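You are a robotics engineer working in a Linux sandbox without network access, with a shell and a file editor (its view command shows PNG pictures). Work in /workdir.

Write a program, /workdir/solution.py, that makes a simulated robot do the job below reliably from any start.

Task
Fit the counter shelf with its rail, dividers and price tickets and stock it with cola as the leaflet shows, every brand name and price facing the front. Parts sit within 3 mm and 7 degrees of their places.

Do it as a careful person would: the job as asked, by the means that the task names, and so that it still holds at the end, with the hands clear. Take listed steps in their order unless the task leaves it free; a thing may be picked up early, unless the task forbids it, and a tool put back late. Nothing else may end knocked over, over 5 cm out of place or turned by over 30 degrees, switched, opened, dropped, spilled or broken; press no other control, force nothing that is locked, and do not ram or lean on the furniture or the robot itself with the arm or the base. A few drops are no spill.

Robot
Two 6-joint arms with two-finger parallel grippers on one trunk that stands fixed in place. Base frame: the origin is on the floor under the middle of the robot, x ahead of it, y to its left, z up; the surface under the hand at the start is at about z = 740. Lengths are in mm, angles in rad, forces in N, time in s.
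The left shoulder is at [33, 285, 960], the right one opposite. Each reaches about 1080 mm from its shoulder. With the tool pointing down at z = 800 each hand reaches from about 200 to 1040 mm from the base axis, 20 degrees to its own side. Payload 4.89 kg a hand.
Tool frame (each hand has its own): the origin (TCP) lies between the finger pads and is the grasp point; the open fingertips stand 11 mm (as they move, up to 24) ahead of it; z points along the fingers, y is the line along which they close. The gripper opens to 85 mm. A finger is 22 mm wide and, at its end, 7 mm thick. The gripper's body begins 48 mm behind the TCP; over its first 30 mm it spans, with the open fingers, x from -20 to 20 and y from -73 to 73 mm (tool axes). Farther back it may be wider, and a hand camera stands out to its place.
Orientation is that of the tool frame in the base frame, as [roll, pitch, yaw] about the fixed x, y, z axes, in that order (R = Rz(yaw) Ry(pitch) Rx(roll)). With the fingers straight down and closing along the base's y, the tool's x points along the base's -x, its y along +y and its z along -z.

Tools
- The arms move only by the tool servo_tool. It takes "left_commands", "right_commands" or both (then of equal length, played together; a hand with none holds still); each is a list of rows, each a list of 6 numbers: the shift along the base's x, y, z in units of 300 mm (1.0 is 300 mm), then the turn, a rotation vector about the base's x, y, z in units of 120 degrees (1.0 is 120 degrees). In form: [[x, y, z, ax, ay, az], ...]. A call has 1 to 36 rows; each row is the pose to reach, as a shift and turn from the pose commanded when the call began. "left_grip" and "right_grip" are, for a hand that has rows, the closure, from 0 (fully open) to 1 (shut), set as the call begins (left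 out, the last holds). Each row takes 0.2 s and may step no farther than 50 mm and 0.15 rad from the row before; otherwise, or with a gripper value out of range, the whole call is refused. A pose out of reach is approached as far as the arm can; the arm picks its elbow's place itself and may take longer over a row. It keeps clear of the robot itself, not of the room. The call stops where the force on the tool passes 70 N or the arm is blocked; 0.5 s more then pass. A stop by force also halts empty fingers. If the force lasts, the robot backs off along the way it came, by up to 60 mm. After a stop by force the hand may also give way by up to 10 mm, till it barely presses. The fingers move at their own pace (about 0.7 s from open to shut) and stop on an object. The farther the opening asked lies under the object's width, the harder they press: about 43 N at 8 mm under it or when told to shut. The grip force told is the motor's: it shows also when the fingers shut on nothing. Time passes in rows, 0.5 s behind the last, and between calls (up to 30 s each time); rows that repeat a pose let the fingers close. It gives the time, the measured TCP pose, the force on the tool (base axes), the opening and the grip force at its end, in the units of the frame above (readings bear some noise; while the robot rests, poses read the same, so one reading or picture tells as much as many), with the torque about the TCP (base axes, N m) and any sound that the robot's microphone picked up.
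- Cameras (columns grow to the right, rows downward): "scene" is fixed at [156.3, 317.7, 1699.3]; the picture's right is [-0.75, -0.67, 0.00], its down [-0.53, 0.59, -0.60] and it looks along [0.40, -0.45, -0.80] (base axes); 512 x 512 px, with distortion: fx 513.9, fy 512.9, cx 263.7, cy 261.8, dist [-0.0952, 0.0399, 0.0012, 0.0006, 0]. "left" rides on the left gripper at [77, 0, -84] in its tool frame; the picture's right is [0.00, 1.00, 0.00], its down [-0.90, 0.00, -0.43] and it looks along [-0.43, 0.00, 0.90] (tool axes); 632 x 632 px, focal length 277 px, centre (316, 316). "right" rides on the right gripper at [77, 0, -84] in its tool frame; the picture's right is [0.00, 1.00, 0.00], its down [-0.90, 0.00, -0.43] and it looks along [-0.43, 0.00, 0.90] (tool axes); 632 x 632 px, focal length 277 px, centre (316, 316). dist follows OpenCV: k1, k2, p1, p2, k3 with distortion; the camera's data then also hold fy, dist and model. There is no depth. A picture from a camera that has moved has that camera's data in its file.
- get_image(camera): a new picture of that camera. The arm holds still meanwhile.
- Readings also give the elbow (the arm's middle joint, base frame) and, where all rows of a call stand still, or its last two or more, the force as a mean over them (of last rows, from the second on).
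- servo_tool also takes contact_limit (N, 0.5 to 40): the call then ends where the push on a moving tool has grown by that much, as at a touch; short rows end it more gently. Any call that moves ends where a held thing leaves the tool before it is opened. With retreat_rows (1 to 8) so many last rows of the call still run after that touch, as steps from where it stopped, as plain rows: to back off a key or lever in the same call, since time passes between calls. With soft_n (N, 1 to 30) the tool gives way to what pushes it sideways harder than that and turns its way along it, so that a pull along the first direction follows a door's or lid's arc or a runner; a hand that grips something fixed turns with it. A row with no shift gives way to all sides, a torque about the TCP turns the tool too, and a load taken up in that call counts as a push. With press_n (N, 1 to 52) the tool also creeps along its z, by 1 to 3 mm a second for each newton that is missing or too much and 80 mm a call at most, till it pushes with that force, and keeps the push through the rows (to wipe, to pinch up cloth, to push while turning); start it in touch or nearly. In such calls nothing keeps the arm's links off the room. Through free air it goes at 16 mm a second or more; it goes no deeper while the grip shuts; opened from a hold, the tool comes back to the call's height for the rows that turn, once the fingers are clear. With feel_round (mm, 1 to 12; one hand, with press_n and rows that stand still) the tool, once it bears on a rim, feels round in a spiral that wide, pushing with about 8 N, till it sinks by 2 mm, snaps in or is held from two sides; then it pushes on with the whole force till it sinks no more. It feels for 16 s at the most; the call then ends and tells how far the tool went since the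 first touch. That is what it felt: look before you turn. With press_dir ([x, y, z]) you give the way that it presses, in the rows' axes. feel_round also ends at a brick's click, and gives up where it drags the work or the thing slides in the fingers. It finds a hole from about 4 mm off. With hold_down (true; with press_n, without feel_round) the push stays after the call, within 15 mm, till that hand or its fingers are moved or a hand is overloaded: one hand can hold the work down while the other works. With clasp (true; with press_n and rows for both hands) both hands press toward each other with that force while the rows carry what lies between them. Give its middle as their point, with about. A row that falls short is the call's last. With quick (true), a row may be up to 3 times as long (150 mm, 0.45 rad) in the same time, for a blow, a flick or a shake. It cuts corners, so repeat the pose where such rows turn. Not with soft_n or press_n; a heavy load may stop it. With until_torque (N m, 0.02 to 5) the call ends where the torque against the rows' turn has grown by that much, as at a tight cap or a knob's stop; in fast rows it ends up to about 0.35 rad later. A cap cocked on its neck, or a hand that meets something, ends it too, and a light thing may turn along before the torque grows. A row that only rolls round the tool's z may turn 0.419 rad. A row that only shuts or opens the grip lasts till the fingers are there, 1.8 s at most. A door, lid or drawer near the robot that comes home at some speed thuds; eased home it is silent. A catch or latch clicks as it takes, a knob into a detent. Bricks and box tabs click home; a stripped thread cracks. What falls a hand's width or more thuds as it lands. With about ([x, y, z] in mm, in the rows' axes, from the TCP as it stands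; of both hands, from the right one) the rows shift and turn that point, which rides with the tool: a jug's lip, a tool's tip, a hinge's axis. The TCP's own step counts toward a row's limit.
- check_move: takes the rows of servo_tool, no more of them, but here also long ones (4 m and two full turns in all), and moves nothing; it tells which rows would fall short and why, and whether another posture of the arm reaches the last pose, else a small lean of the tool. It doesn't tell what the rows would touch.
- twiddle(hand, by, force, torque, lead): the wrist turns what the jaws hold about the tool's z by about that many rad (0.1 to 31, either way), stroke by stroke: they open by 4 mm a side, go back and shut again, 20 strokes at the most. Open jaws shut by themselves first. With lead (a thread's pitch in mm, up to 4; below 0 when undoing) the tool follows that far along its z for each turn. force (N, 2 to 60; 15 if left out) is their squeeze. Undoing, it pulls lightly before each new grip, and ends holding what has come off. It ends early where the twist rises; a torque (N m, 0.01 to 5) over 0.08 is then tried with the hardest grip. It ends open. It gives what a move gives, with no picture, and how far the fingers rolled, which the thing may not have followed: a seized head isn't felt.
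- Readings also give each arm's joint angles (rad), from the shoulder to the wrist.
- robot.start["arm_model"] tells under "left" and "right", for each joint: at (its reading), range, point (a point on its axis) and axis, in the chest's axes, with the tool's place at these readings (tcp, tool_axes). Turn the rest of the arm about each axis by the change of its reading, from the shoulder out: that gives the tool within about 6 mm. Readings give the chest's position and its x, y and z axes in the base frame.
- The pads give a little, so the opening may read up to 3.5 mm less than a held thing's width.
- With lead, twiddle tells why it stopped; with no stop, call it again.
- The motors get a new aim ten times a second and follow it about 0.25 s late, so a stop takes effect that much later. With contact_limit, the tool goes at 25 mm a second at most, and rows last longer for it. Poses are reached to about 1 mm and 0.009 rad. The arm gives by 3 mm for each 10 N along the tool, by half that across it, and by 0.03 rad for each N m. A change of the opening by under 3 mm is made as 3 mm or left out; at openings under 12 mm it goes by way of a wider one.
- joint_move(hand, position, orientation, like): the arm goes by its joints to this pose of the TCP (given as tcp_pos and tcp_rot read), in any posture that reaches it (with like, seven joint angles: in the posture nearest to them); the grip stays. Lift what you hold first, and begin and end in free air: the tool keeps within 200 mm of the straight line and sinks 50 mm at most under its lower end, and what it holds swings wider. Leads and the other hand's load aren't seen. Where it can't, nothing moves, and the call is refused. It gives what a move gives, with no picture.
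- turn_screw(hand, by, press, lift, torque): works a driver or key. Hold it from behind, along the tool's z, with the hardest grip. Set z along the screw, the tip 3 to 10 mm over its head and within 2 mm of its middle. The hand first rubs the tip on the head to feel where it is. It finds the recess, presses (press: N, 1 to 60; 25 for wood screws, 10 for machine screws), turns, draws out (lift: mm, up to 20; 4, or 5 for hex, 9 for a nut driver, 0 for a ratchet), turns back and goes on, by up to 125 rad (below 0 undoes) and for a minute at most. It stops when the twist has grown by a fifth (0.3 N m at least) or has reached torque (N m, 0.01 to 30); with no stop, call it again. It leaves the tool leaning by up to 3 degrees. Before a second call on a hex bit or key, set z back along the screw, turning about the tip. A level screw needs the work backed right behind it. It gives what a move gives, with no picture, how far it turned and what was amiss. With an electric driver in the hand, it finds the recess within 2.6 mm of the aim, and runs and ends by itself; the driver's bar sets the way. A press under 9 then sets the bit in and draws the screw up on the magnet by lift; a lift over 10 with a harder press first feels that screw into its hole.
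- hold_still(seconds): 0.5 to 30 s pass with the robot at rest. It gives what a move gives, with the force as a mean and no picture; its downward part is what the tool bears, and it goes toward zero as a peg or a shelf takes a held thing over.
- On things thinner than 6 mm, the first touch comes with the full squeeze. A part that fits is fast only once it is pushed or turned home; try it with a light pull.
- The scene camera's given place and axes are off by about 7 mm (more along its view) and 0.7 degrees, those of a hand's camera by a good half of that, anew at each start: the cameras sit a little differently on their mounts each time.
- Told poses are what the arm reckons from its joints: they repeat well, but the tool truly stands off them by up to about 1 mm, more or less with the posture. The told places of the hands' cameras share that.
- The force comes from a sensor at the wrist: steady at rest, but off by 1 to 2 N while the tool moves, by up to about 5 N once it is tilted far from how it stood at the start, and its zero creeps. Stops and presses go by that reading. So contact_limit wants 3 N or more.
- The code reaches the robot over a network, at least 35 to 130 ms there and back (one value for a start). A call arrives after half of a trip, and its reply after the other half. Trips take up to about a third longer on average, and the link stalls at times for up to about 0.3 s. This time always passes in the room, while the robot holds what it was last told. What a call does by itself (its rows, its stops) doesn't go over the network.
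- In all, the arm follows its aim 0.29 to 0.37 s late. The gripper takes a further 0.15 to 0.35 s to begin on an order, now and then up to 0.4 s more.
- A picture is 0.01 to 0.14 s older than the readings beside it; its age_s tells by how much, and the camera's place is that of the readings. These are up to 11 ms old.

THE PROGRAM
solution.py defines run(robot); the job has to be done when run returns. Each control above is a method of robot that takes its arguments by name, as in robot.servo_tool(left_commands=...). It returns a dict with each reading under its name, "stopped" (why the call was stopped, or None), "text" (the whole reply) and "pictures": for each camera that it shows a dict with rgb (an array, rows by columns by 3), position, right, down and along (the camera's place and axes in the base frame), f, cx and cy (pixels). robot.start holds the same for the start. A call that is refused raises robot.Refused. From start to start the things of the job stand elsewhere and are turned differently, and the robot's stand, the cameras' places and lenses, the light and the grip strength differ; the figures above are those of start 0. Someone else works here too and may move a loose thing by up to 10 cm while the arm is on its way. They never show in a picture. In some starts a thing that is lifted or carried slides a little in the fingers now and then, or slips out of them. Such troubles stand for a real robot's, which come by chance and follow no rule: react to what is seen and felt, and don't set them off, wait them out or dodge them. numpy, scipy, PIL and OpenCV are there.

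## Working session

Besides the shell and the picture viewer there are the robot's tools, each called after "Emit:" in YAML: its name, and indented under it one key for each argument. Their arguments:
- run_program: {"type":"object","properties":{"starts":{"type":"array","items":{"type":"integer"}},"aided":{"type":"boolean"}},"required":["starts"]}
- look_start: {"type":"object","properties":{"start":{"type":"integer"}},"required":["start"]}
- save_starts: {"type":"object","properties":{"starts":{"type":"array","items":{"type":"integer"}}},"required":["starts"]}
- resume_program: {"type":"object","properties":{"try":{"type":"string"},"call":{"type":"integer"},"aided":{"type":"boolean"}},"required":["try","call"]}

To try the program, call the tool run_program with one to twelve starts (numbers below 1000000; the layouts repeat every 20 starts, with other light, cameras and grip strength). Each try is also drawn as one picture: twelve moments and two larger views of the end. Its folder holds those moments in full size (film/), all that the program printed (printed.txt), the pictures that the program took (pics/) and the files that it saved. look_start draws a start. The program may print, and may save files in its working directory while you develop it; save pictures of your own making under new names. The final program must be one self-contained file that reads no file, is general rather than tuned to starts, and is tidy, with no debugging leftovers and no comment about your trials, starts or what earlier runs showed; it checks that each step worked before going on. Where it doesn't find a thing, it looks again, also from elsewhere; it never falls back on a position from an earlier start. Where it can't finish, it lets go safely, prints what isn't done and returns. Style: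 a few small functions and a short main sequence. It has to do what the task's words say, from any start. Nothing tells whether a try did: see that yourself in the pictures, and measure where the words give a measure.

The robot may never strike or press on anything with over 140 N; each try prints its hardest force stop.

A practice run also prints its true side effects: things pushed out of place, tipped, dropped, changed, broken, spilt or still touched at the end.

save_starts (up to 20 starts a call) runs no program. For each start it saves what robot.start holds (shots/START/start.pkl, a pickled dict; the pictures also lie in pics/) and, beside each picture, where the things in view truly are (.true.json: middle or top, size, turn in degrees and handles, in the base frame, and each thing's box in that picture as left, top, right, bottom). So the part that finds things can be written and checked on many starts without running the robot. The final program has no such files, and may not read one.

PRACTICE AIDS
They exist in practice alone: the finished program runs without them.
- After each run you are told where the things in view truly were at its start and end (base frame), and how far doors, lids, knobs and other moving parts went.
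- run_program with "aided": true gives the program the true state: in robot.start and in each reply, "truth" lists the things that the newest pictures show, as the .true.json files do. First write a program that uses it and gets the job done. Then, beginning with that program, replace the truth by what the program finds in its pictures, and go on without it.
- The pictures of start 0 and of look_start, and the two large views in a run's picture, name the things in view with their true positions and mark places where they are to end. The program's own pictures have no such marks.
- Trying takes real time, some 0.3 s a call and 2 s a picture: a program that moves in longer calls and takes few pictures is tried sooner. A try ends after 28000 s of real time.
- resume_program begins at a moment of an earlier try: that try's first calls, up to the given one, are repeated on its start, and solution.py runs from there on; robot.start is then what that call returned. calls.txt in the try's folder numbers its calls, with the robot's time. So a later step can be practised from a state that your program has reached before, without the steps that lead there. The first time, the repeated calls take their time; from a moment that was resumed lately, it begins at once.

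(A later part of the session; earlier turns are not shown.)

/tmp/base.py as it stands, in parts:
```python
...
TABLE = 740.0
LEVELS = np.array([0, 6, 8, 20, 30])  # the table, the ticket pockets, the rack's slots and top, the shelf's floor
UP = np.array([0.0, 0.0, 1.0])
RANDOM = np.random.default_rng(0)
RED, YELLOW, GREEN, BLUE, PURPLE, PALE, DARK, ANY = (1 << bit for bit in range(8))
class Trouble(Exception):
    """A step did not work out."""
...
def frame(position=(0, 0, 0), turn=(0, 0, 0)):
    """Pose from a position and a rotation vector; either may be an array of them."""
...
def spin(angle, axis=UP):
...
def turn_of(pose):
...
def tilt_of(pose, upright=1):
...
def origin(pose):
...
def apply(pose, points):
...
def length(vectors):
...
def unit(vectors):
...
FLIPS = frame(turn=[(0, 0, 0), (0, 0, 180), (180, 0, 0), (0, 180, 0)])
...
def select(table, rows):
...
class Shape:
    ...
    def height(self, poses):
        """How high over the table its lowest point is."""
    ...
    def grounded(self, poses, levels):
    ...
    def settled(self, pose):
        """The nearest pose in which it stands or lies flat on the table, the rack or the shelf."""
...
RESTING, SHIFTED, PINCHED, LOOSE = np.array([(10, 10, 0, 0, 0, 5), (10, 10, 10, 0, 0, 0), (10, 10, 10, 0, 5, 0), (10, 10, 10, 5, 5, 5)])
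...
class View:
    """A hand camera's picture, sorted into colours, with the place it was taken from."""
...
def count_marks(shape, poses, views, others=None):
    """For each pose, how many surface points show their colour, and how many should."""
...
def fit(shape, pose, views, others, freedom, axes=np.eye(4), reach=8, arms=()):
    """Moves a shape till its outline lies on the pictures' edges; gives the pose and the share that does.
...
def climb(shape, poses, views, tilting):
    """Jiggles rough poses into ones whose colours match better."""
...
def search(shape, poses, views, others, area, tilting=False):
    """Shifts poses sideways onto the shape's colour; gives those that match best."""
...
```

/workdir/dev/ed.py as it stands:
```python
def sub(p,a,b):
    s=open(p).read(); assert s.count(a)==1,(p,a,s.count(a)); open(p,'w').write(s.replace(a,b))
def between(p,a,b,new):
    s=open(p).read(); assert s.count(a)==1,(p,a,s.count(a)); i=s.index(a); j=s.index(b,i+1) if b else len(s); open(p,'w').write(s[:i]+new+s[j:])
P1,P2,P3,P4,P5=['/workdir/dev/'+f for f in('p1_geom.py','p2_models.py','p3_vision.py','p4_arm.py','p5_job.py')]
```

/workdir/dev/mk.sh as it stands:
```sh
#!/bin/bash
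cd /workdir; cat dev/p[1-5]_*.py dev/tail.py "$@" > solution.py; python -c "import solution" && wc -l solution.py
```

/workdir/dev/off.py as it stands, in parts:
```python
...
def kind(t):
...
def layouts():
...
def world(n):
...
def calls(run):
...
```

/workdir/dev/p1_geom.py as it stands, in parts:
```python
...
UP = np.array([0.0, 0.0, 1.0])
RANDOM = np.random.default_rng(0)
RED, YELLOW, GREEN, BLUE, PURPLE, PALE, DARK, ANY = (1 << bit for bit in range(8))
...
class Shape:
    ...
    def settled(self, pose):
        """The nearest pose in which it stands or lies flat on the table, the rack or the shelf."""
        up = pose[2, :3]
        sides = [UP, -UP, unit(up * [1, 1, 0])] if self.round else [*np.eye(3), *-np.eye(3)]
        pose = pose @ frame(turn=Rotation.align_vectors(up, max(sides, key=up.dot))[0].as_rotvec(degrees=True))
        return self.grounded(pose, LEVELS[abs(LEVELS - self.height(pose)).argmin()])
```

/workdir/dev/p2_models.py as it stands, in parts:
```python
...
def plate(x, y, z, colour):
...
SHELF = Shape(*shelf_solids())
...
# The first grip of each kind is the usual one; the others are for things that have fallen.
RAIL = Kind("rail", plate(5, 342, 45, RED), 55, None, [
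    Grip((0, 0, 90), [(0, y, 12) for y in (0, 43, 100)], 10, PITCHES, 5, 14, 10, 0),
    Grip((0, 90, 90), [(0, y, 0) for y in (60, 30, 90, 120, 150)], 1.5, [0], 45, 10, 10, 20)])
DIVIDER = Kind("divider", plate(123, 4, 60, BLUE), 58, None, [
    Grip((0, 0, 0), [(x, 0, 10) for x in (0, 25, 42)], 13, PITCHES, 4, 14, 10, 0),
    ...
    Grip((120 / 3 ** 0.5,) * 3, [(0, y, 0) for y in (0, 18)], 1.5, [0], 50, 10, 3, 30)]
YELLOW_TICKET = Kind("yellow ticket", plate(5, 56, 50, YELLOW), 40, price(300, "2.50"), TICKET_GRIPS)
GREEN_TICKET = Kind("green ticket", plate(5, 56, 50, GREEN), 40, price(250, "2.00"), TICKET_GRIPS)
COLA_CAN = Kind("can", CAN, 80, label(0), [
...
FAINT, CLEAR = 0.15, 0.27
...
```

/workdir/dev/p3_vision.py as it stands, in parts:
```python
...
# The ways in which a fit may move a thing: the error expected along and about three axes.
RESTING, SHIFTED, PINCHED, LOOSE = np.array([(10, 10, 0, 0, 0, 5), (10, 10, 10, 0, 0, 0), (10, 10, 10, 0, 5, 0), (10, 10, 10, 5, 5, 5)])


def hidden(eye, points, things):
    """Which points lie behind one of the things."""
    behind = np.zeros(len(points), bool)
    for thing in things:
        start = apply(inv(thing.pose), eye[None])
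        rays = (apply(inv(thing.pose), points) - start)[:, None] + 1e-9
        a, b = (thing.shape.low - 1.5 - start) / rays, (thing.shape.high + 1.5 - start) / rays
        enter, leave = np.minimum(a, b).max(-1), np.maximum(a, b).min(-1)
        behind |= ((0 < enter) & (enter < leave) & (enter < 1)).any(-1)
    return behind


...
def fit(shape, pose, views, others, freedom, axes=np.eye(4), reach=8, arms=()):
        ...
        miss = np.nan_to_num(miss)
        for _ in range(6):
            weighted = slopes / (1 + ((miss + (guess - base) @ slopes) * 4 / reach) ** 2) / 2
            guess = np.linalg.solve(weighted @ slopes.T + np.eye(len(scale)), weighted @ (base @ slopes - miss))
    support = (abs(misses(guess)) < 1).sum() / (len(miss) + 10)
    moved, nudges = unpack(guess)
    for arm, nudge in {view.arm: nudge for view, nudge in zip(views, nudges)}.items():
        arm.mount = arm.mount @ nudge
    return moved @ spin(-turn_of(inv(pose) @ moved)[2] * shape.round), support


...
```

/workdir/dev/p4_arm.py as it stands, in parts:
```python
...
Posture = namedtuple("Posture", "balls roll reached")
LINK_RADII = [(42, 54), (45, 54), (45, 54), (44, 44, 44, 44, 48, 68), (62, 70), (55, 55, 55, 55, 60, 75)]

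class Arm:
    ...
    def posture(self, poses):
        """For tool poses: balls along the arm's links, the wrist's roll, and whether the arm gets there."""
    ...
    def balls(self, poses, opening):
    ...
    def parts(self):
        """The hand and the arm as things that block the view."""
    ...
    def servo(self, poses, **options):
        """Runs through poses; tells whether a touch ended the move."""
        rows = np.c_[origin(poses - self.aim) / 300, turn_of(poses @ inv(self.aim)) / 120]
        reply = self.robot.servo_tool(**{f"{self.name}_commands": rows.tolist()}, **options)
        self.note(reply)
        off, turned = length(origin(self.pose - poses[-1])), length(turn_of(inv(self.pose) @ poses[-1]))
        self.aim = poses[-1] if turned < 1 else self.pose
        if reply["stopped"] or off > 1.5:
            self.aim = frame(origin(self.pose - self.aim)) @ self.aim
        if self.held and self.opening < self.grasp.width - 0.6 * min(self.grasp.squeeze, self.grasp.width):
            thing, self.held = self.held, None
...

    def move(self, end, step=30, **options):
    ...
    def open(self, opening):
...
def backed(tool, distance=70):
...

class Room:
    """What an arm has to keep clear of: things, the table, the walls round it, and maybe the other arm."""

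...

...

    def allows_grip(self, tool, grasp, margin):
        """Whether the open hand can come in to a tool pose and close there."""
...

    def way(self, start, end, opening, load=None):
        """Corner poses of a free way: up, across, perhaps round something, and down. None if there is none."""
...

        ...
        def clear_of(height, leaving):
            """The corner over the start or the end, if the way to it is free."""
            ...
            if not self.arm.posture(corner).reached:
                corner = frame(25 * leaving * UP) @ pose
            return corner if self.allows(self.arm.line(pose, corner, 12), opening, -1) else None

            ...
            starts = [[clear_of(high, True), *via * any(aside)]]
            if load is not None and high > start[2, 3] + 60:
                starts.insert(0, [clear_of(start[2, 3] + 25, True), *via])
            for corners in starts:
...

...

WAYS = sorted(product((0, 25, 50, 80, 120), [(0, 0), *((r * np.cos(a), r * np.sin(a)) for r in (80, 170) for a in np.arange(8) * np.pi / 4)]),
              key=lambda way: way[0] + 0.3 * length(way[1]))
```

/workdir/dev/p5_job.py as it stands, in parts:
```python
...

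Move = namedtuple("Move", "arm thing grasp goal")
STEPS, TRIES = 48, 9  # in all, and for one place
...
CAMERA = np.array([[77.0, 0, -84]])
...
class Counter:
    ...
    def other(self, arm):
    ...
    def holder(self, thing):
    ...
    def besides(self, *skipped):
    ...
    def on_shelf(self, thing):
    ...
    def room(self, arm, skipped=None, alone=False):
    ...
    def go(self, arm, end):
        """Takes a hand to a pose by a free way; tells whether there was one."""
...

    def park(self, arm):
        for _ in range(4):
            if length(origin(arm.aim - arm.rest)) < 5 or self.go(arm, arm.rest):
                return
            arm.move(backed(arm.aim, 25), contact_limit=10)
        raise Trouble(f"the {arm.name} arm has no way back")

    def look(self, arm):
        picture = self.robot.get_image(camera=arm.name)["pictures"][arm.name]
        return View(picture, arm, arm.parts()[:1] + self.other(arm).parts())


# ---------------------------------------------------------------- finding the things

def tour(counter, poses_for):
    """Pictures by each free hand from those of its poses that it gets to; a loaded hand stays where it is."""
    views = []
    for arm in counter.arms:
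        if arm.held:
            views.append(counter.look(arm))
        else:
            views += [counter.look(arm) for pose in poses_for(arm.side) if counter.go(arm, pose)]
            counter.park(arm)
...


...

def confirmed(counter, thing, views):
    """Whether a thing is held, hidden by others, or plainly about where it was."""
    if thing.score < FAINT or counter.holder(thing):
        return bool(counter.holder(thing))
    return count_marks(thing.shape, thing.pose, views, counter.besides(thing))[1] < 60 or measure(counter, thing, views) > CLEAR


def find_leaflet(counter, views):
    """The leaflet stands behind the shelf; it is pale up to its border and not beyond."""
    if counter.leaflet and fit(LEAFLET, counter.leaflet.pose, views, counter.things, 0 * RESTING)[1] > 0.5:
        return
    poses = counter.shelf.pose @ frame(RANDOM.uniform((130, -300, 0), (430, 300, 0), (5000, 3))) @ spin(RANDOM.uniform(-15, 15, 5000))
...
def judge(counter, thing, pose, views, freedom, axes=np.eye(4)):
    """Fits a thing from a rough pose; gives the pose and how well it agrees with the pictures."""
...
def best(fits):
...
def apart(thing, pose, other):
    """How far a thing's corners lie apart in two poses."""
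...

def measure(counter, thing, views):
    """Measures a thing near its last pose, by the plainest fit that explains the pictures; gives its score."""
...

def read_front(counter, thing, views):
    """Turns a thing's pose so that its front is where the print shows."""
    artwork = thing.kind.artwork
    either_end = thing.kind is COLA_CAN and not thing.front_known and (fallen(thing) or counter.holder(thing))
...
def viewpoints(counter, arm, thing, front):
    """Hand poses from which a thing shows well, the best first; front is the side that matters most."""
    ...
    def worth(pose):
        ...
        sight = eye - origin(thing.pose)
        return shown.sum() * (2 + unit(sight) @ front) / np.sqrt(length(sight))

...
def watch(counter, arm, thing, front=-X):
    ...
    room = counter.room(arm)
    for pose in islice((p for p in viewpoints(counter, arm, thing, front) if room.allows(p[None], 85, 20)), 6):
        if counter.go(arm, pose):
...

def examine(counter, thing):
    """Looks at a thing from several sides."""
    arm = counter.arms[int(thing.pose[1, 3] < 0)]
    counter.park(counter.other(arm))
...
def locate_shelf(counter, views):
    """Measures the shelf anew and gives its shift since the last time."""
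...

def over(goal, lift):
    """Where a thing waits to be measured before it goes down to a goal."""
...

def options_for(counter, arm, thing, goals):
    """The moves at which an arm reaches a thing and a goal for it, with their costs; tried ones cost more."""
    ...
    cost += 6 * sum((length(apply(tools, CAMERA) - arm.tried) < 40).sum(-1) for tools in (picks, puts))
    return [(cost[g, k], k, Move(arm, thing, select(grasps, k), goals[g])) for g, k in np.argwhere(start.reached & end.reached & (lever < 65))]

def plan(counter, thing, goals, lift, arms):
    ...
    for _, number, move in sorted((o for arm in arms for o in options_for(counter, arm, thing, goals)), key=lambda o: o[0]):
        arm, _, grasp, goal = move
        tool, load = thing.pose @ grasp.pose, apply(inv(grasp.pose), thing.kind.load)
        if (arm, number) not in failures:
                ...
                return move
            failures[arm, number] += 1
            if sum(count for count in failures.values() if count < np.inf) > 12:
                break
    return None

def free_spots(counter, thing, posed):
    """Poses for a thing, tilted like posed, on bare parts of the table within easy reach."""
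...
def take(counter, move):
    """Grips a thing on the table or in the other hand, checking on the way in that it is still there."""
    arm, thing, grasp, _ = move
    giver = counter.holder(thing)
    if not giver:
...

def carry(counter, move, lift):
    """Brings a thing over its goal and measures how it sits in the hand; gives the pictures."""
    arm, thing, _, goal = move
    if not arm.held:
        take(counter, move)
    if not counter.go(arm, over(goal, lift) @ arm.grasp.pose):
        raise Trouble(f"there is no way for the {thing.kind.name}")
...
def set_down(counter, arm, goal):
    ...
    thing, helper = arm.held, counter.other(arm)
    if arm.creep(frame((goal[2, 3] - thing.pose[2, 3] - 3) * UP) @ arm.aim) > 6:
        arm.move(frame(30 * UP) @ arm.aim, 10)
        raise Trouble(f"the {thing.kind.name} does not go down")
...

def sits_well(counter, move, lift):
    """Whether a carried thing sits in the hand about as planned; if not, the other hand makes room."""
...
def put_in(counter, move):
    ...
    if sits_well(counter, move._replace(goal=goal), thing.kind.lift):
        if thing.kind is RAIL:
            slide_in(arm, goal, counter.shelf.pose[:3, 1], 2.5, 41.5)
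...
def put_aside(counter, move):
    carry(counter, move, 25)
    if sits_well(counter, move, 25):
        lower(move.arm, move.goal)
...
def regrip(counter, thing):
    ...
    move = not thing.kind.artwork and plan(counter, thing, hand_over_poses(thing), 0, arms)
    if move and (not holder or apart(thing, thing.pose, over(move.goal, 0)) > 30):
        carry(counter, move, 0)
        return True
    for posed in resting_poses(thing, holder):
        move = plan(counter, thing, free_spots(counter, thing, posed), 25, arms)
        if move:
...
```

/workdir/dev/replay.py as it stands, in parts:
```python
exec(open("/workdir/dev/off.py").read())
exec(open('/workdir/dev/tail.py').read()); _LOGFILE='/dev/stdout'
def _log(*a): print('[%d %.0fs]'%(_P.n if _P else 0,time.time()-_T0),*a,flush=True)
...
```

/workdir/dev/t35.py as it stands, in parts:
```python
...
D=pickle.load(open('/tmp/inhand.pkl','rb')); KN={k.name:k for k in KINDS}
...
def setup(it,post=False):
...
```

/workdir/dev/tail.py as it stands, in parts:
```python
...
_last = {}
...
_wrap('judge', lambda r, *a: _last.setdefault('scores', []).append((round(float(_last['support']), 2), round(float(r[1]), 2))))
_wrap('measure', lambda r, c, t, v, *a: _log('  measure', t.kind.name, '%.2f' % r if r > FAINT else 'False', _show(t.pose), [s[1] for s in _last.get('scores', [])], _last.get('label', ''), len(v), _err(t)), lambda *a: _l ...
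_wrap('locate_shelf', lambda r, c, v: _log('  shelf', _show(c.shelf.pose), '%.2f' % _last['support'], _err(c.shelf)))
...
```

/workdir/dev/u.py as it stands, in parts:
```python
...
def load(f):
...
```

```bash
cd /workdir/dev; cat > t38.py <<'EOF'
from off import *
from collections import Counter as Cn
P=sum((pickle.load(open(f'/workdir/runs/019_start{k}/probe.pkl','rb')) for k in(1,2)),[]); c=world(0); A={a.name:a for a in c.arms}
print(Cn(m[1] for p in P for m in [re.search(r'\(row \d+: (.*?);',p[3])] if m))
bad=[];ok=[]
for name,wp,poses,text in P:
    w=A[name]; a=c.other(w); m=re.search(r'\(row (\d+): (.*?); short by ([\d.]+)',text); k=int(m[1])-1 if m else len(poses)
    if m and 'other arm' in m[2]: bad.append((w,wp,a,poses[k],float(m[3])))
    ok+= [(w,wp,a,p) for p in poses[max(0,k-8):max(0,k-1):3]]
def gap(w,wp,a,p):
    x,y=w.balls(wp,85),a.balls(p,85); g=cdist(x[:,:3],y[:,:3])-x[:,3:]-y[:,3]; n=len(x)-20
    G=np.minimum.reduceat(np.minimum.reduceat(g,np.r_[0,n:n+20],0),np.r_[0,n:n+20],1); return G
GB=np.array([gap(*b[:4]) for b in bad]); GO=np.array([gap(*o) for o in ok]); pickle.dump((GB,GO),open('/tmp/G.pkl','wb'))
print(len(GB),len(GO)); print(np.histogram(GB.min((1,2)),np.arange(-30,100,10))[0],np.histogram(GO.min((1,2)),np.arange(-30,100,10))[0])
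for g,b in sorted(zip(GB,bad),key=lambda x:-x[0].min())[:25]: print('%.0f'%g.min(),np.array(np.unravel_index(g.argmin(),g.shape))-1,b[4],b[0].name,end=' | ')
d={}
for g in GB: d.setdefault(tuple(sorted(np.array(np.unravel_index(g.argmin(),g.shape))-1)),[]).append(round(g.min()))
print(); [print(tuple(map(int,k)),len(v),min(v),max(v),end=' | ') for k,v in sorted(d.items())]
EOF
python t38.py
```

```text
Counter({'the arm would meet the other arm': 383})
383 4491
[ 49 128 114  46  17   5   0   2   0   0   0   0] [  2  10  85 164 208 214 254 200 191 247 198 198]
42 [13  1] 6.0 left | 41 [14  1] 6.0 right | 29 [13  1] 4.0 right | 23 [13  1] 10.0 right | 22 [13  3] 7.0 right | 21 [13  1] 3.0 right | 21 [13  1] 7.0 left | 19 [13  1] 14.0 right | 18 [13  1] 6.0 right | 18 [13  1] 4.0 right | 16 [14  3] 14.0 right | 15 [ 3 -1] 4.0 left | 14 [13  3] 9.0 right | 14 [ 3 -1] 4.0 left | 13 [ 3 -1] 6.0 right | 13 [ 3 -1] 6.0 left | 12 [3 5] 5.0 left | 12 [ 3 -1] 12.0 right | 12 [ 3 -1] 4.0 left | 12 [ 3 -1] 15.0 left | 11 [ 3 -1] 3.0 right | 11 [ 3 -1] 4.0 left | 11 [ 3 -1] 10.0 left | 10 [ 3 -1] 3.0 left | 10 [ 3 -1] 4.0 left | 
(-1, -1) 8 -44 -18 | (-1, 0) 29 -33 -4 | (-1, 1) 72 -61 -2 | (-1, 2) 19 -23 -4 | (-1, 3) 176 -24 15 | (-1, 7) 4 -1 4 | (-1, 8) 3 2 8 | (0, 1) 8 -59 -14 | (0, 3) 19 -18 6 | (0, 8) 3 -8 -3 | (1, 3) 1 -25 -25 | (1, 7) 2 -18 -1 | (1, 8) 3 -20 -5 | (1, 9) 4 -15 -3 | (1, 13) 25 -25 42 | (1, 14) 1 41 41 | (3, 5) 1 12 12 | (3, 13) 4 0 22 | (3, 14) 1 16 16 | 
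```

```bash
cd /workdir/dev; cat > t39.py <<'EOF'
import re,glob,numpy as np
# survey measurements of things that stand in the shelf
rows=[]
for f in sorted(glob.glob('/workdir/runs/018_*/log.txt')+glob.glob('/workdir/runs/014_*/log.txt')):
    insurvey=False
    for l in open(f):
        if l.rstrip().endswith('SURVEY'): insurvey=True
        if 'SURVEYED' in l: insurvey=False
        m=re.search(r'measure (\D+?) ([\d.]+|False|True) \[([-\d. ]+)\] r.*?\] (?:lead (-?\d+) )?\s*(\d+) ERR \[([-\d. ]+)\] yaw ([-\d.]+) tilt ([\d.]+)/(\d+)',l)
        if insurvey and m:
            z=float(m[3].split()[2]); e=np.array(m[6].split(),float)
            if abs(z-{'can':837,'bottle':868,'divider':800,'rail':792.5}.get(m[1],771))<1.1 or (m[1] in('can','bottle') and z>{'can':825,'bottle':855}[m[1]]):
                rows.append((f.split('/')[3],l.split()[0],m[1],m[2],m[4],int(m[5]),np.hypot(*e[:2]).round(1),float(m[7]),float(m[8])))
for k in('rail','divider','can','bottle','yellow ticket','green ticket'):
    r=[x for x in rows if x[2]==k]; print(k,len(r),'pos',np.percentile([x[6] for x in r],[50,90,99]).round(1),'yaw',np.percentile([abs(x[7]) for x in r],[50,90,99]).round(1))
last=None
for x in rows:
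    if (x[6]>1.9 or abs(x[7])>4.5 or x[3]=='False' or x[8]>1): print(*x)
EOF
python t39.py | cut -c1-120 | head -70
```

```text
rail 76 pos [1.  1.6 1.8] yaw [0.1 0.1 0.1]
divider 219 pos [0.7 1.  1.3] yaw [0.1 0.3 0.5]
can 159 pos [0.6 1.1 4.2] yaw [ 1.   2.6 34.6]
bottle 115 pos [0.6 0.9 1.1] yaw [ 1.   7.7 27.7]
yellow ticket 18 pos [0.7 1.  1.1] yaw [0.3 0.6 0.7]
green ticket 10 pos [0.6 0.9 1.7] yaw [0.4 0.5 0.9]
014_start3 [325 can False None 14 0.2 -3.3 0.3
014_start3 [403 can True 3 14 8.1 27.3 0.0
014_start7 [303 can False None 14 123.5 56.2 0.4
018_start23 [528 bottle 0.44 2 14 1.0 -5.7 0.0
018_start23 [528 can 0.62 3 14 0.2 -44.7 0.0
018_start23 [795 bottle 0.47 3 14 0.8 -5.7 0.0
018_start23 [869 bottle 0.45 3 14 0.9 -5.7 0.0
018_start23 [943 bottle 0.46 2 14 0.9 -5.7 0.0
018_start23 [1072 bottle 0.45 3 14 0.7 -6.9 0.0
018_start26 [462 bottle 0.37 1 8 0.6 25.8 0.0
018_start26 [462 bottle 0.41 3 8 0.8 -5.9 0.0
018_start26 [487 bottle 0.39 0 8 0.8 25.8 0.0
018_start26 [487 bottle 0.44 4 8 0.8 -7.6 0.0
018_start26 [512 bottle 0.39 0 8 0.7 25.8 0.0
018_start26 [512 bottle 0.42 3 8 0.7 -7.7 0.0
018_start26 [537 bottle 0.35 0 8 0.6 25.7 0.0
018_start26 [537 bottle 0.41 3 8 0.9 -7.8 0.0
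018_start26 [537 can 0.57 0 8 0.4 6.6 0.0
018_start26 [562 bottle 0.39 0 8 0.7 25.8 0.0
018_start26 [562 bottle 0.43 4 8 0.9 -7.7 0.0
018_start26 [562 can 0.58 0 8 0.4 10.5 0.0
018_start26 [562 divider 0.20 None 8 0.9 0.4 180.0
018_start26 [562 divider 0.17 None 8 17.7 -0.3 0.0
018_start26 [587 bottle 0.37 0 8 0.7 27.7 0.0
018_start26 [587 bottle 0.42 3 8 0.7 -7.6 0.0
018_start26 [611 bottle 0.38 0 8 0.7 27.7 0.0
018_start26 [611 bottle 0.39 2 8 0.7 -12.6 0.0
018_start26 [635 bottle 0.39 0 8 0.9 27.7 0.0
018_start26 [635 bottle 0.40 2 8 0.8 -12.5 0.0
018_start29 [562 bottle 0.40 4 14 0.9 -5.1 0.0
```

```bash
cd /workdir/dev; cat > t40.py <<'EOF'
from off import *
# things seen on the table at spots where none stood at the start
LY=layouts()
for d in sorted(sum((glob.glob(f'/workdir/runs/{a}_start*') for a in sys.argv[1:]),[])):
    run=os.path.basename(d); C=calls(run); known=[(kind(t),np.array(t['centre'])) for t in LY[int(run.split('start')[1])%20]]; out=[]
    sh=[c for k,c in known if k=='counter'][0]
    for i,(n,kw,r) in enumerate(C):
        if n=='servo_tool': hands=[np.array(r[h+'_tcp_pos']) for h in('left','right')]
        for t in (r.get('truth') or []) if n=='get_image' else []:
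            k,c=kind(t),np.array(t['centre'])
            if k!='counter' and (abs(c-sh)[:2]<(95,180)).all() or min(length(h-c) for h in hands)<130: continue
            if all(kk!=k or length(cc-c)>6 for kk,cc in known):
                if any(kk==k for kk,_ in known): out.append('%d %s %s'%(i,k,c.astype(int)))
                known.append((k,c))
    print(run,out[:9])
EOF
python t40.py 018 | cut -c1-330
```

```text
018_start20 []
018_start21 []
018_start22 []
018_start23 ['86 divider [479 -61 778]', '86 yellow [ 472 -300  773]', '86 slotted [ 509 -160  750]', '141 divider [ 544 -251  778]', '141 yellow [ 511 -301  773]', '141 green [ 505 -206  773]', '141 slotted [ 538 -159  750]', '725 can [ 800 -418  807]']
018_start24 []
018_start25 []
018_start26 []
018_start27 []
018_start28 []
018_start29 ['152 green [ 404 -148  773]', '152 slotted [ 445 -107  750]']
018_start30 []
018_start31 []
```

```bash
cd /workdir/dev; cat > /tmp/e.py <<'EOF'
import sys; sys.path.insert(0,'/workdir/dev')
from ed import *
# --- models
sub(P1,"RANDOM = np.random","SLIDE = 28  # how far a thing may slide down in the fingers and still be held\nRANDOM = np.random")
sub(P1,'''        return self.grounded(pose, LEVELS[abs(LEVELS - self.height(pose)).argmin()])
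''','''        return self.grounded(pose, LEVELS[abs(LEVELS - self.height(pose)).argmin()])

    def unspun(self, pose, before):
        """A pose without the turn about a round shape's axis, which its outline cannot tell."""
        return pose @ spin(-turn_of(inv(before) @ pose)[2] * self.round)
''')
sub(P2,"plate(5, 342, 45, RED), 55","plate(5, 342, 45, RED), 80")
sub(P2,"plate(123, 4, 60, BLUE), 58","plate(123, 4, 60, BLUE), 85")
sub(P2,"YELLOW), 40,","YELLOW), 50,"); sub(P2,"GREEN), 40,","GREEN), 50,")
sub(P3,"return moved @ spin(-turn_of(inv(pose) @ moved)[2] * shape.round), support","return shape.unspun(moved, pose), support")
between(P3,"RESTING, SHIFTED, PINCHED, LOOSE =","\n\n\ndef hidden",'''RESTING, SLID = np.array([(10, 10, 0, 0, 0, 5), (0.3, 0.3, 10, 0, 0, 0)])
PINCHED, LOOSE = np.array([(10, 10, 10, 0, 5, 0), (10, 10, 10, 5, 5, 5)])''')
# --- arm
sub(P4,"(62, 70), (55, 55, 55, 55, 60, 75)]","(62, 85), (70, 55, 55, 55, 60, 75)]")
sub(P4,'''        if reply["stopped"] or off > 1.5:
''','''        if reply["stopped"] or "out of reach" in reply["text"] or off > 1.5 + 0.6 * length(self.force):
''')
between(P4,"class Room:","    def allows_grip",'''def padded(radii):
    """Ball radii with the extra room that the robot keeps round its links."""
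    return radii + 15 * (radii > 40)


class Room:
    """What an arm has to keep clear of: things, the table, the walls round it, and maybe the other arm."""

    def __init__(self, arm, things, area, other=None):
        self.arm, self.area = arm, area
        self.tree = cKDTree(np.concatenate([np.zeros((1, 3))] + [apply(t.pose, t.shape.skin) for t in things]), balanced_tree=False)
        self.other = other.balls(other.pose, other.opening) if other else np.zeros((1, 4))
        if other and other.held:
            self.other = np.r_[self.other, other.posture(frame(-other.held.kind.lift * UP) @ other.pose).balls]

    def gaps(self, points, radii=0):
        near = self.tree.query(points, distance_upper_bound=130)[0]
        return (np.minimum(near, points[..., 2] - TABLE) - radii).min(-1)

    def allows(self, poses, opening, margin, load=None):
        """Whether the arm is clear at all the poses, and its load too, even if that slides."""
        if not self.arm.posture(poses).reached.all():
            return False
        balls = self.arm.balls(poses, opening)
        centres, radii = balls[..., :3], balls[..., 3]
        to_other = (cdist(centres.reshape(-1, 3), self.other[:, :3]) - padded(self.other[:, 3])).min(1).reshape(radii.shape)
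        to_walls = (self.area[1] + 120 - centres[..., :2]).min(-1)
        return ((np.minimum(to_other - padded(radii), to_walls - radii).min(-1) > 2 * margin).all()
                and (self.gaps(centres, radii * 1.05) > margin).all()
                and (load is None or all((self.gaps(apply(poses, load) - slide * UP) > margin).all() for slide in (SLIDE, 0))))

''')
sub(P4,"corner = frame(25 * leaving * UP) @ pose","corner = frame((SLIDE + 7) * leaving * UP) @ pose")
sub(P4,'''high > start[2, 3] + 60:
                starts.insert(0, [clear_of(start[2, 3] + 25, True), *via])''','''high > start[2, 3] + 2 * SLIDE:
                starts.append([clear_of(start[2, 3] + SLIDE + 7, True), *via])''')
sub(P4,"product((0, 25, 50, 80, 120),","product((0, 25, 50, 80, 115, 150),")
# --- job
sub(P5,'Move = namedtuple("Move", "arm thing grasp goal")','Move = namedtuple("Move", "arm thing grasp goal halt")  # halt: where the thing is measured before it goes down')
between(P5,"    def park(self, arm):","\n\n# ---",'''    def park(self, arm):
        """Takes a hand to its rest pose; while there is no free way, it edges back or outwards."""
        for _ in range(5):
            try:
                if length(origin(arm.aim - arm.rest)) < 5 or self.go(arm, arm.rest):
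                    return
                arm.move(backed(arm.aim, 25), contact_limit=10)
            except Blocked:
                arm.move(frame(30 * arm.side * Y) @ arm.aim, contact_limit=10)
        raise Trouble(f"the {arm.name} arm has no way back")

    def look(self, arm):
        picture = self.robot.get_image(camera=arm.name)["pictures"][arm.name]
        return View(picture, arm, arm.parts()[:1] + self.other(arm).parts())

    def visit(self, arm, poses):
        """Pictures from those of the poses that a hand gets to."""
        for pose in poses:
            with suppress(Blocked):
                if self.go(arm, pose):
                    yield self.look(arm)
''')
sub(P5,"views += [counter.look(arm) for pose in poses_for(arm.side) if counter.go(arm, pose)]","views += counter.visit(arm, poses_for(arm.side))")
between(P5,"def confirmed(counter","\n\ndef find_leaflet",'''def confirmed(counter, thing, views):
    """Whether a thing is held, hidden by others, or about where it was. In the shelf, a faint fit does not move it."""
    if thing.score < FAINT or counter.holder(thing):
        return bool(counter.holder(thing))
    pose, (right, due) = thing.pose, count_marks(thing.shape, thing.pose, views, counter.besides(thing))
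    if due < 60 or measure(counter, thing, views) > CLEAR:
        return True
    if counter.on_shelf(thing) and right > 0.5 * due:
        thing.pose, thing.score = pose, 1.0
    return thing.score > CLEAR
''')
between(P5,"def measure(counter","\n\ndef read_front",'''def fits_in_hand(counter, thing, views, hand):
    """The best fits of a held thing: as only slid down, and as turned between the pads too."""
    slid = frame(np.outer(np.linspace(0, -SLIDE, 4), UP)) @ thing.pose
    turned = frame(origin(slid - thing.pose))[:, None] @ hand @ spin([0, -8, 8], Y) @ inv(hand) @ thing.pose
    return (best(judge(counter, thing, pose, views, SLID) for pose in slid),
            best(judge(counter, thing, pose, views, PINCHED, hand) for pose in turned.reshape(-1, 4, 4)))


def fits_at_rest(counter, thing, views):
    """The best fits of a thing that is not held: as standing or lying flat, and as leaning in any way."""
    free = best(judge(counter, thing, pose, views, LOOSE) for pose in (thing.pose, *climb(thing.shape, thing.pose[None], views, True)))
    starts = [thing.pose, free[0]]
    if not (thing.front_known or thing.shape.round):
        starts.append(thing.pose @ spin(90, X))
    return best(judge(counter, thing, thing.shape.settled(pose), views, RESTING) for pose in starts), free


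def measure(counter, thing, views):
    """Measures a thing near its last pose, by the plainest fit that explains the pictures; gives its score."""
    arm = counter.holder(thing)
    plain, free = fits_in_hand(counter, thing, views, arm.pose) if arm else fits_at_rest(counter, thing, views)
    agreed = plain[1] > (0.8 if arm else 0.6) * free[1] or plain[1] > FAINT and apart(thing, plain[0], free[0]) < 3.5
    pose, score = plain if agreed else free
    thing.score = 1.0 if arm else score
    if score > FAINT:
        thing.pose = thing.shape.unspun(pose, thing.pose)
        if thing.kind.artwork:
            read_front(counter, thing, views)
    return score
''')
sub(P5,"return shown.sum() * (2 + unit(sight) @ front) / np.sqrt(length(sight))","return shown.sum() * (2 + unit(sight) @ front) / np.sqrt(length(sight)) * RANDOM.uniform(1, 1.1)")
between(P5,"    for pose in islice((p for p in viewpoints","\n\ndef examine",'''    poses = (pose for pose in viewpoints(counter, arm, thing, front) if room.allows(pose[None], 85, 15))
    return list(islice(counter.visit(arm, islice(poses, 8)), 1))
''')
between(P5,"def over(goal, lift):","def options_for","")
sub(P5,"Move(arm, thing, select(grasps, k), goals[g])","Move(arm, thing, select(grasps, k), goals[g], None)")
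between(P5,"        arm, _, grasp, goal = move\n        tool, load","            failures[arm, number] += 1",'''        arm, _, grasp, goal, _ = move
        tool, load = thing.pose @ grasp.pose, apply(inv(grasp.pose), thing.kind.load)
        if (arm, number) not in failures:
            failures[arm, number] = 0 if arm.held or beside[arm].allows_grip(tool, grasp, margin) else np.inf
        if failures[arm, number] >= 3 or not rooms[arm].allows_grip(goal @ grasp.pose, grasp, margin):
            continue
        halts = frame([(-12, 0, lift), (0, 0, lift)]) @ goal
        for halt in islice((h for h in halts if rooms[arm].allows((h @ grasp.pose)[None], grasp.width, 3, load)), 1):
            if rooms[arm].way(tool, halt @ grasp.pose, grasp.width, load):
                arm.tried = np.r_[arm.tried, apply(tool, CAMERA), apply(goal @ grasp.pose, CAMERA)]
                return move._replace(halt=halt)
''')
sub(P5,'''            if sum(count for count in failures.values() if count < np.inf) > 12:
                break
''','''        if sum(count for count in failures.values() if count < np.inf) > 12:
            break
''')
sub(P5,"    arm, thing, grasp, _ = move\n","    arm, thing, grasp = move[:3]\n")
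sub(P5,'''def carry(counter, move, lift):
    """Brings a thing over its goal and measures how it sits in the hand; gives the pictures."""
    arm, thing, _, goal = move
''','''def carry(counter, move):
    """Brings a thing over its goal and measures how it sits in the hand; gives the pictures."""
    arm, thing = move[:2]
''')
sub(P5,"counter.go(arm, over(goal, lift) @ arm.grasp.pose)","counter.go(arm, move.halt @ arm.grasp.pose)")
sub(P5,"@ arm.aim) > 6:\n        arm.move(frame(30 * UP)","@ arm.aim) > 9:\n        arm.move(frame(30 * UP)")
between(P5,"def sits_well","        if thing.kind is RAIL:",'''def sits_well(counter, move):
    """Whether a carried thing sits in the hand about as planned; if not, the other hand makes room."""
    gap = inv(move.halt) @ move.thing.pose
    well = length(turn_of(gap)) < 10 and length(origin(gap)) < 12
    if not well:
        counter.park(counter.other(move.arm))
    return well


def put_in(counter, move):
    arm, thing = move[:2]
    views = carry(counter, move)
    goal = locate_shelf(counter, views) @ move.goal
    if sits_well(counter, move):
''')
sub(P5,'''    carry(counter, move, 25)
    if sits_well(counter, move, 25):''','''    carry(counter, move)
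    if sits_well(counter, move):''')
sub(P5,'''apart(thing, thing.pose, over(move.goal, 0)) > 30):
        carry(counter, move, 0)''','''apart(thing, thing.pose, move.halt) > 30):
        carry(counter, move)''')
sub(P5,"free_spots(counter, thing, posed), 25, arms)","free_spots(counter, thing, posed), SLIDE + 15, arms)")
sub('/workdir/dev/tail.py',"[s[1] for s in _last.get('scores', [])]","[s[1] for s in _last.get('scores', [])][:5]")
EOF
python /tmp/e.py; ./mk.sh; cat > t36.py <<'EOF'
exec(open("/workdir/dev/t35.py").read().split("if __name__")[0]); _log=lambda *a:None
res={}; t0=time.time()
for it in D[int(sys.argv[1])::2]:
    s=setup(it)
    if not s or it['run']=='014_start5': continue
    c,arm,th,V,true=s; ts=[t for t in it['truth'] if 'counter' in t['name']]
    se=origin(fit(SHELF,c.shelf.pose,V,c.things,0.3*RESTING)[0])-ts[0]['centre'] if ts else np.zeros(3); se[2]=0
    p0=th.pose; sc=measure(c,th,V); e=origin(th.pose)-true['centre']-se
    res.setdefault(it['name'].split()[-1],[]).append(e)
    S=[x[1] for x in _last['scores']]
    if length(e[:2])>1.9 or abs(e[2])>2.2 or length(origin(p0)-true['centre'])>8 or abs(tilt_of(th.pose@FLIPS).min()-true['tilt']%180)>1.3: print(it['run'],it['n'],it['name'],(origin(p0)-true['centre']).round(1),e.round(1),'%.2f'%sc,S[:4],max(S[4:]),'%.1f'%tilt_of(th.pose),true['tilt'])
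for name,e in res.items(): e=np.array(e); print('%-9s n%d mean'%(name,len(e)),e.mean(0).round(2),'sd',e.std(0).round(2),'worst',np.sort(length(e[:,:2]))[-3:].round(1))
print(time.time()-t0)
EOF
python t36.py 0 > /tmp/o0 & python t36.py 1 > /tmp/o1; wait; cat /tmp/o0 /tmp/o1
```

```text
1508 solution.py
014_start0 115 divider [-0.1  0.4  0.6] [0.  0.4 2.3] 0.32 [0.31, 0.32, 0.15, 0.13] 0.34 0.3 0
018_start20 133 divider [-0.8  1.8  0.4] [-0.8  1.7 -0.2] 0.55 [0.54, 0.55, 0.55, 0.21] 0.65 0.3 0
018_start23 142 divider [ 4.2 -0.8 22.6] [-1.7  0.4  1.9] 0.35 [0.11, 0.1, 0.1, 0.1] 0.35 7.4 7
018_start23 1015 green ticket [-0.  -0.2  0.4] [-3.7  0.3 -2.7] 0.62 [0.47, 0.21, 0.27, 0.14] 0.62 10.7 0
018_start26 124 divider [-0.1 -0.8  0.3] [-0.3 -0.   2.5] 0.29 [0.29, 0.29, 0.22, 0.14] 0.32 0.1 0
018_start31 243 bottle [-0.2 -0.3 -0.1] [ 4.3 -0.6 -0.1] 0.30 [0.22, 0.22, 0.13, 0.05] 0.3 3.7 0
018_start31 492 green ticket [-0.3 -0.  -0.3] [-7.6  0.2  0.3] 0.67 [0.45, 0.26, 0.16, 0.18] 0.67 14.6 0
rail      n9 mean [-0.2   0.05  0.56] sd [0.56 0.55 0.75] worst [0.9 1.  1.5]
divider   n20 mean [0.03 0.09 0.87] sd [0.62 0.57 0.91] worst [1.1 1.7 1.9]
can       n32 mean [0.38 0.11 0.03] sd [0.59 0.48 0.55] worst [1.4 1.4 1.5]
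bottle    n24 mean [ 0.26 -0.2  -0.38] sd [0.97 0.66 0.33] worst [1.3 1.3 4.4]
ticket    n10 mean [-1.53  0.03 -0.18] sd [2.28 0.54 0.9 ] worst [1.3 3.7 7.6]
76.554616689682
014_start0 84 divider [-0.3  1.2  0.7] [-0.   0.9  2.5] 0.26 [0.26, 0.26, 0.22, 0.14] 0.33 0.2 0
014_start0 147 divider [ 0.5  0.4 -0.2] [0.5 0.5 2.3] 0.20 [0.2, 0.2, 0.11, 0.16] 0.31 0.4 1
018_start23 87 divider [ 3.5  0.1 24. ] [-0.8  0.8  1.3] 0.32 [0.16, 0.17, 0.18, 0.18] 0.32 8.1 8
018_start24 472 bottle [ 0.8 -1.1  0.2] [ 0.9 -1.9 -0.3] 0.26 [0.26, 0.26, 0.26, 0.04] 0.28 0.3 0
018_start24 528 green ticket [ 0.7 -0.3  4.5] [-1.8  0.1 -1. ] 0.69 [0.5, 0.5, 0.29, 0.14] 0.69 5.1 0
018_start25 250 can [ 0.4 -0.6 25.8] [-0.4 -0.3  1. ] 0.59 [0.11, 0.19, 0.58, 0.59] 0.66 0.3 1
divider   n24 mean [0.01 0.11 0.99] sd [0.43 0.56 0.8 ] worst [1.  1.1 1.1]
can       n31 mean [0.42 0.29 0.14] sd [0.51 0.54 0.42] worst [1.6 1.6 1.6]
bottle    n23 mean [ 0.23 -0.3  -0.41] sd [0.64 0.56 0.4 ] worst [1.4 1.5 2.1]
rail      n6 mean [-0.16 -0.26  0.75] sd [0.32 0.75 0.72] worst [1.  1.1 1.3]
ticket    n9 mean [-0.74 -0.15 -0.16] sd [0.7  0.45 0.61] worst [1.3 1.8 1.8]
74.09758448600769
```

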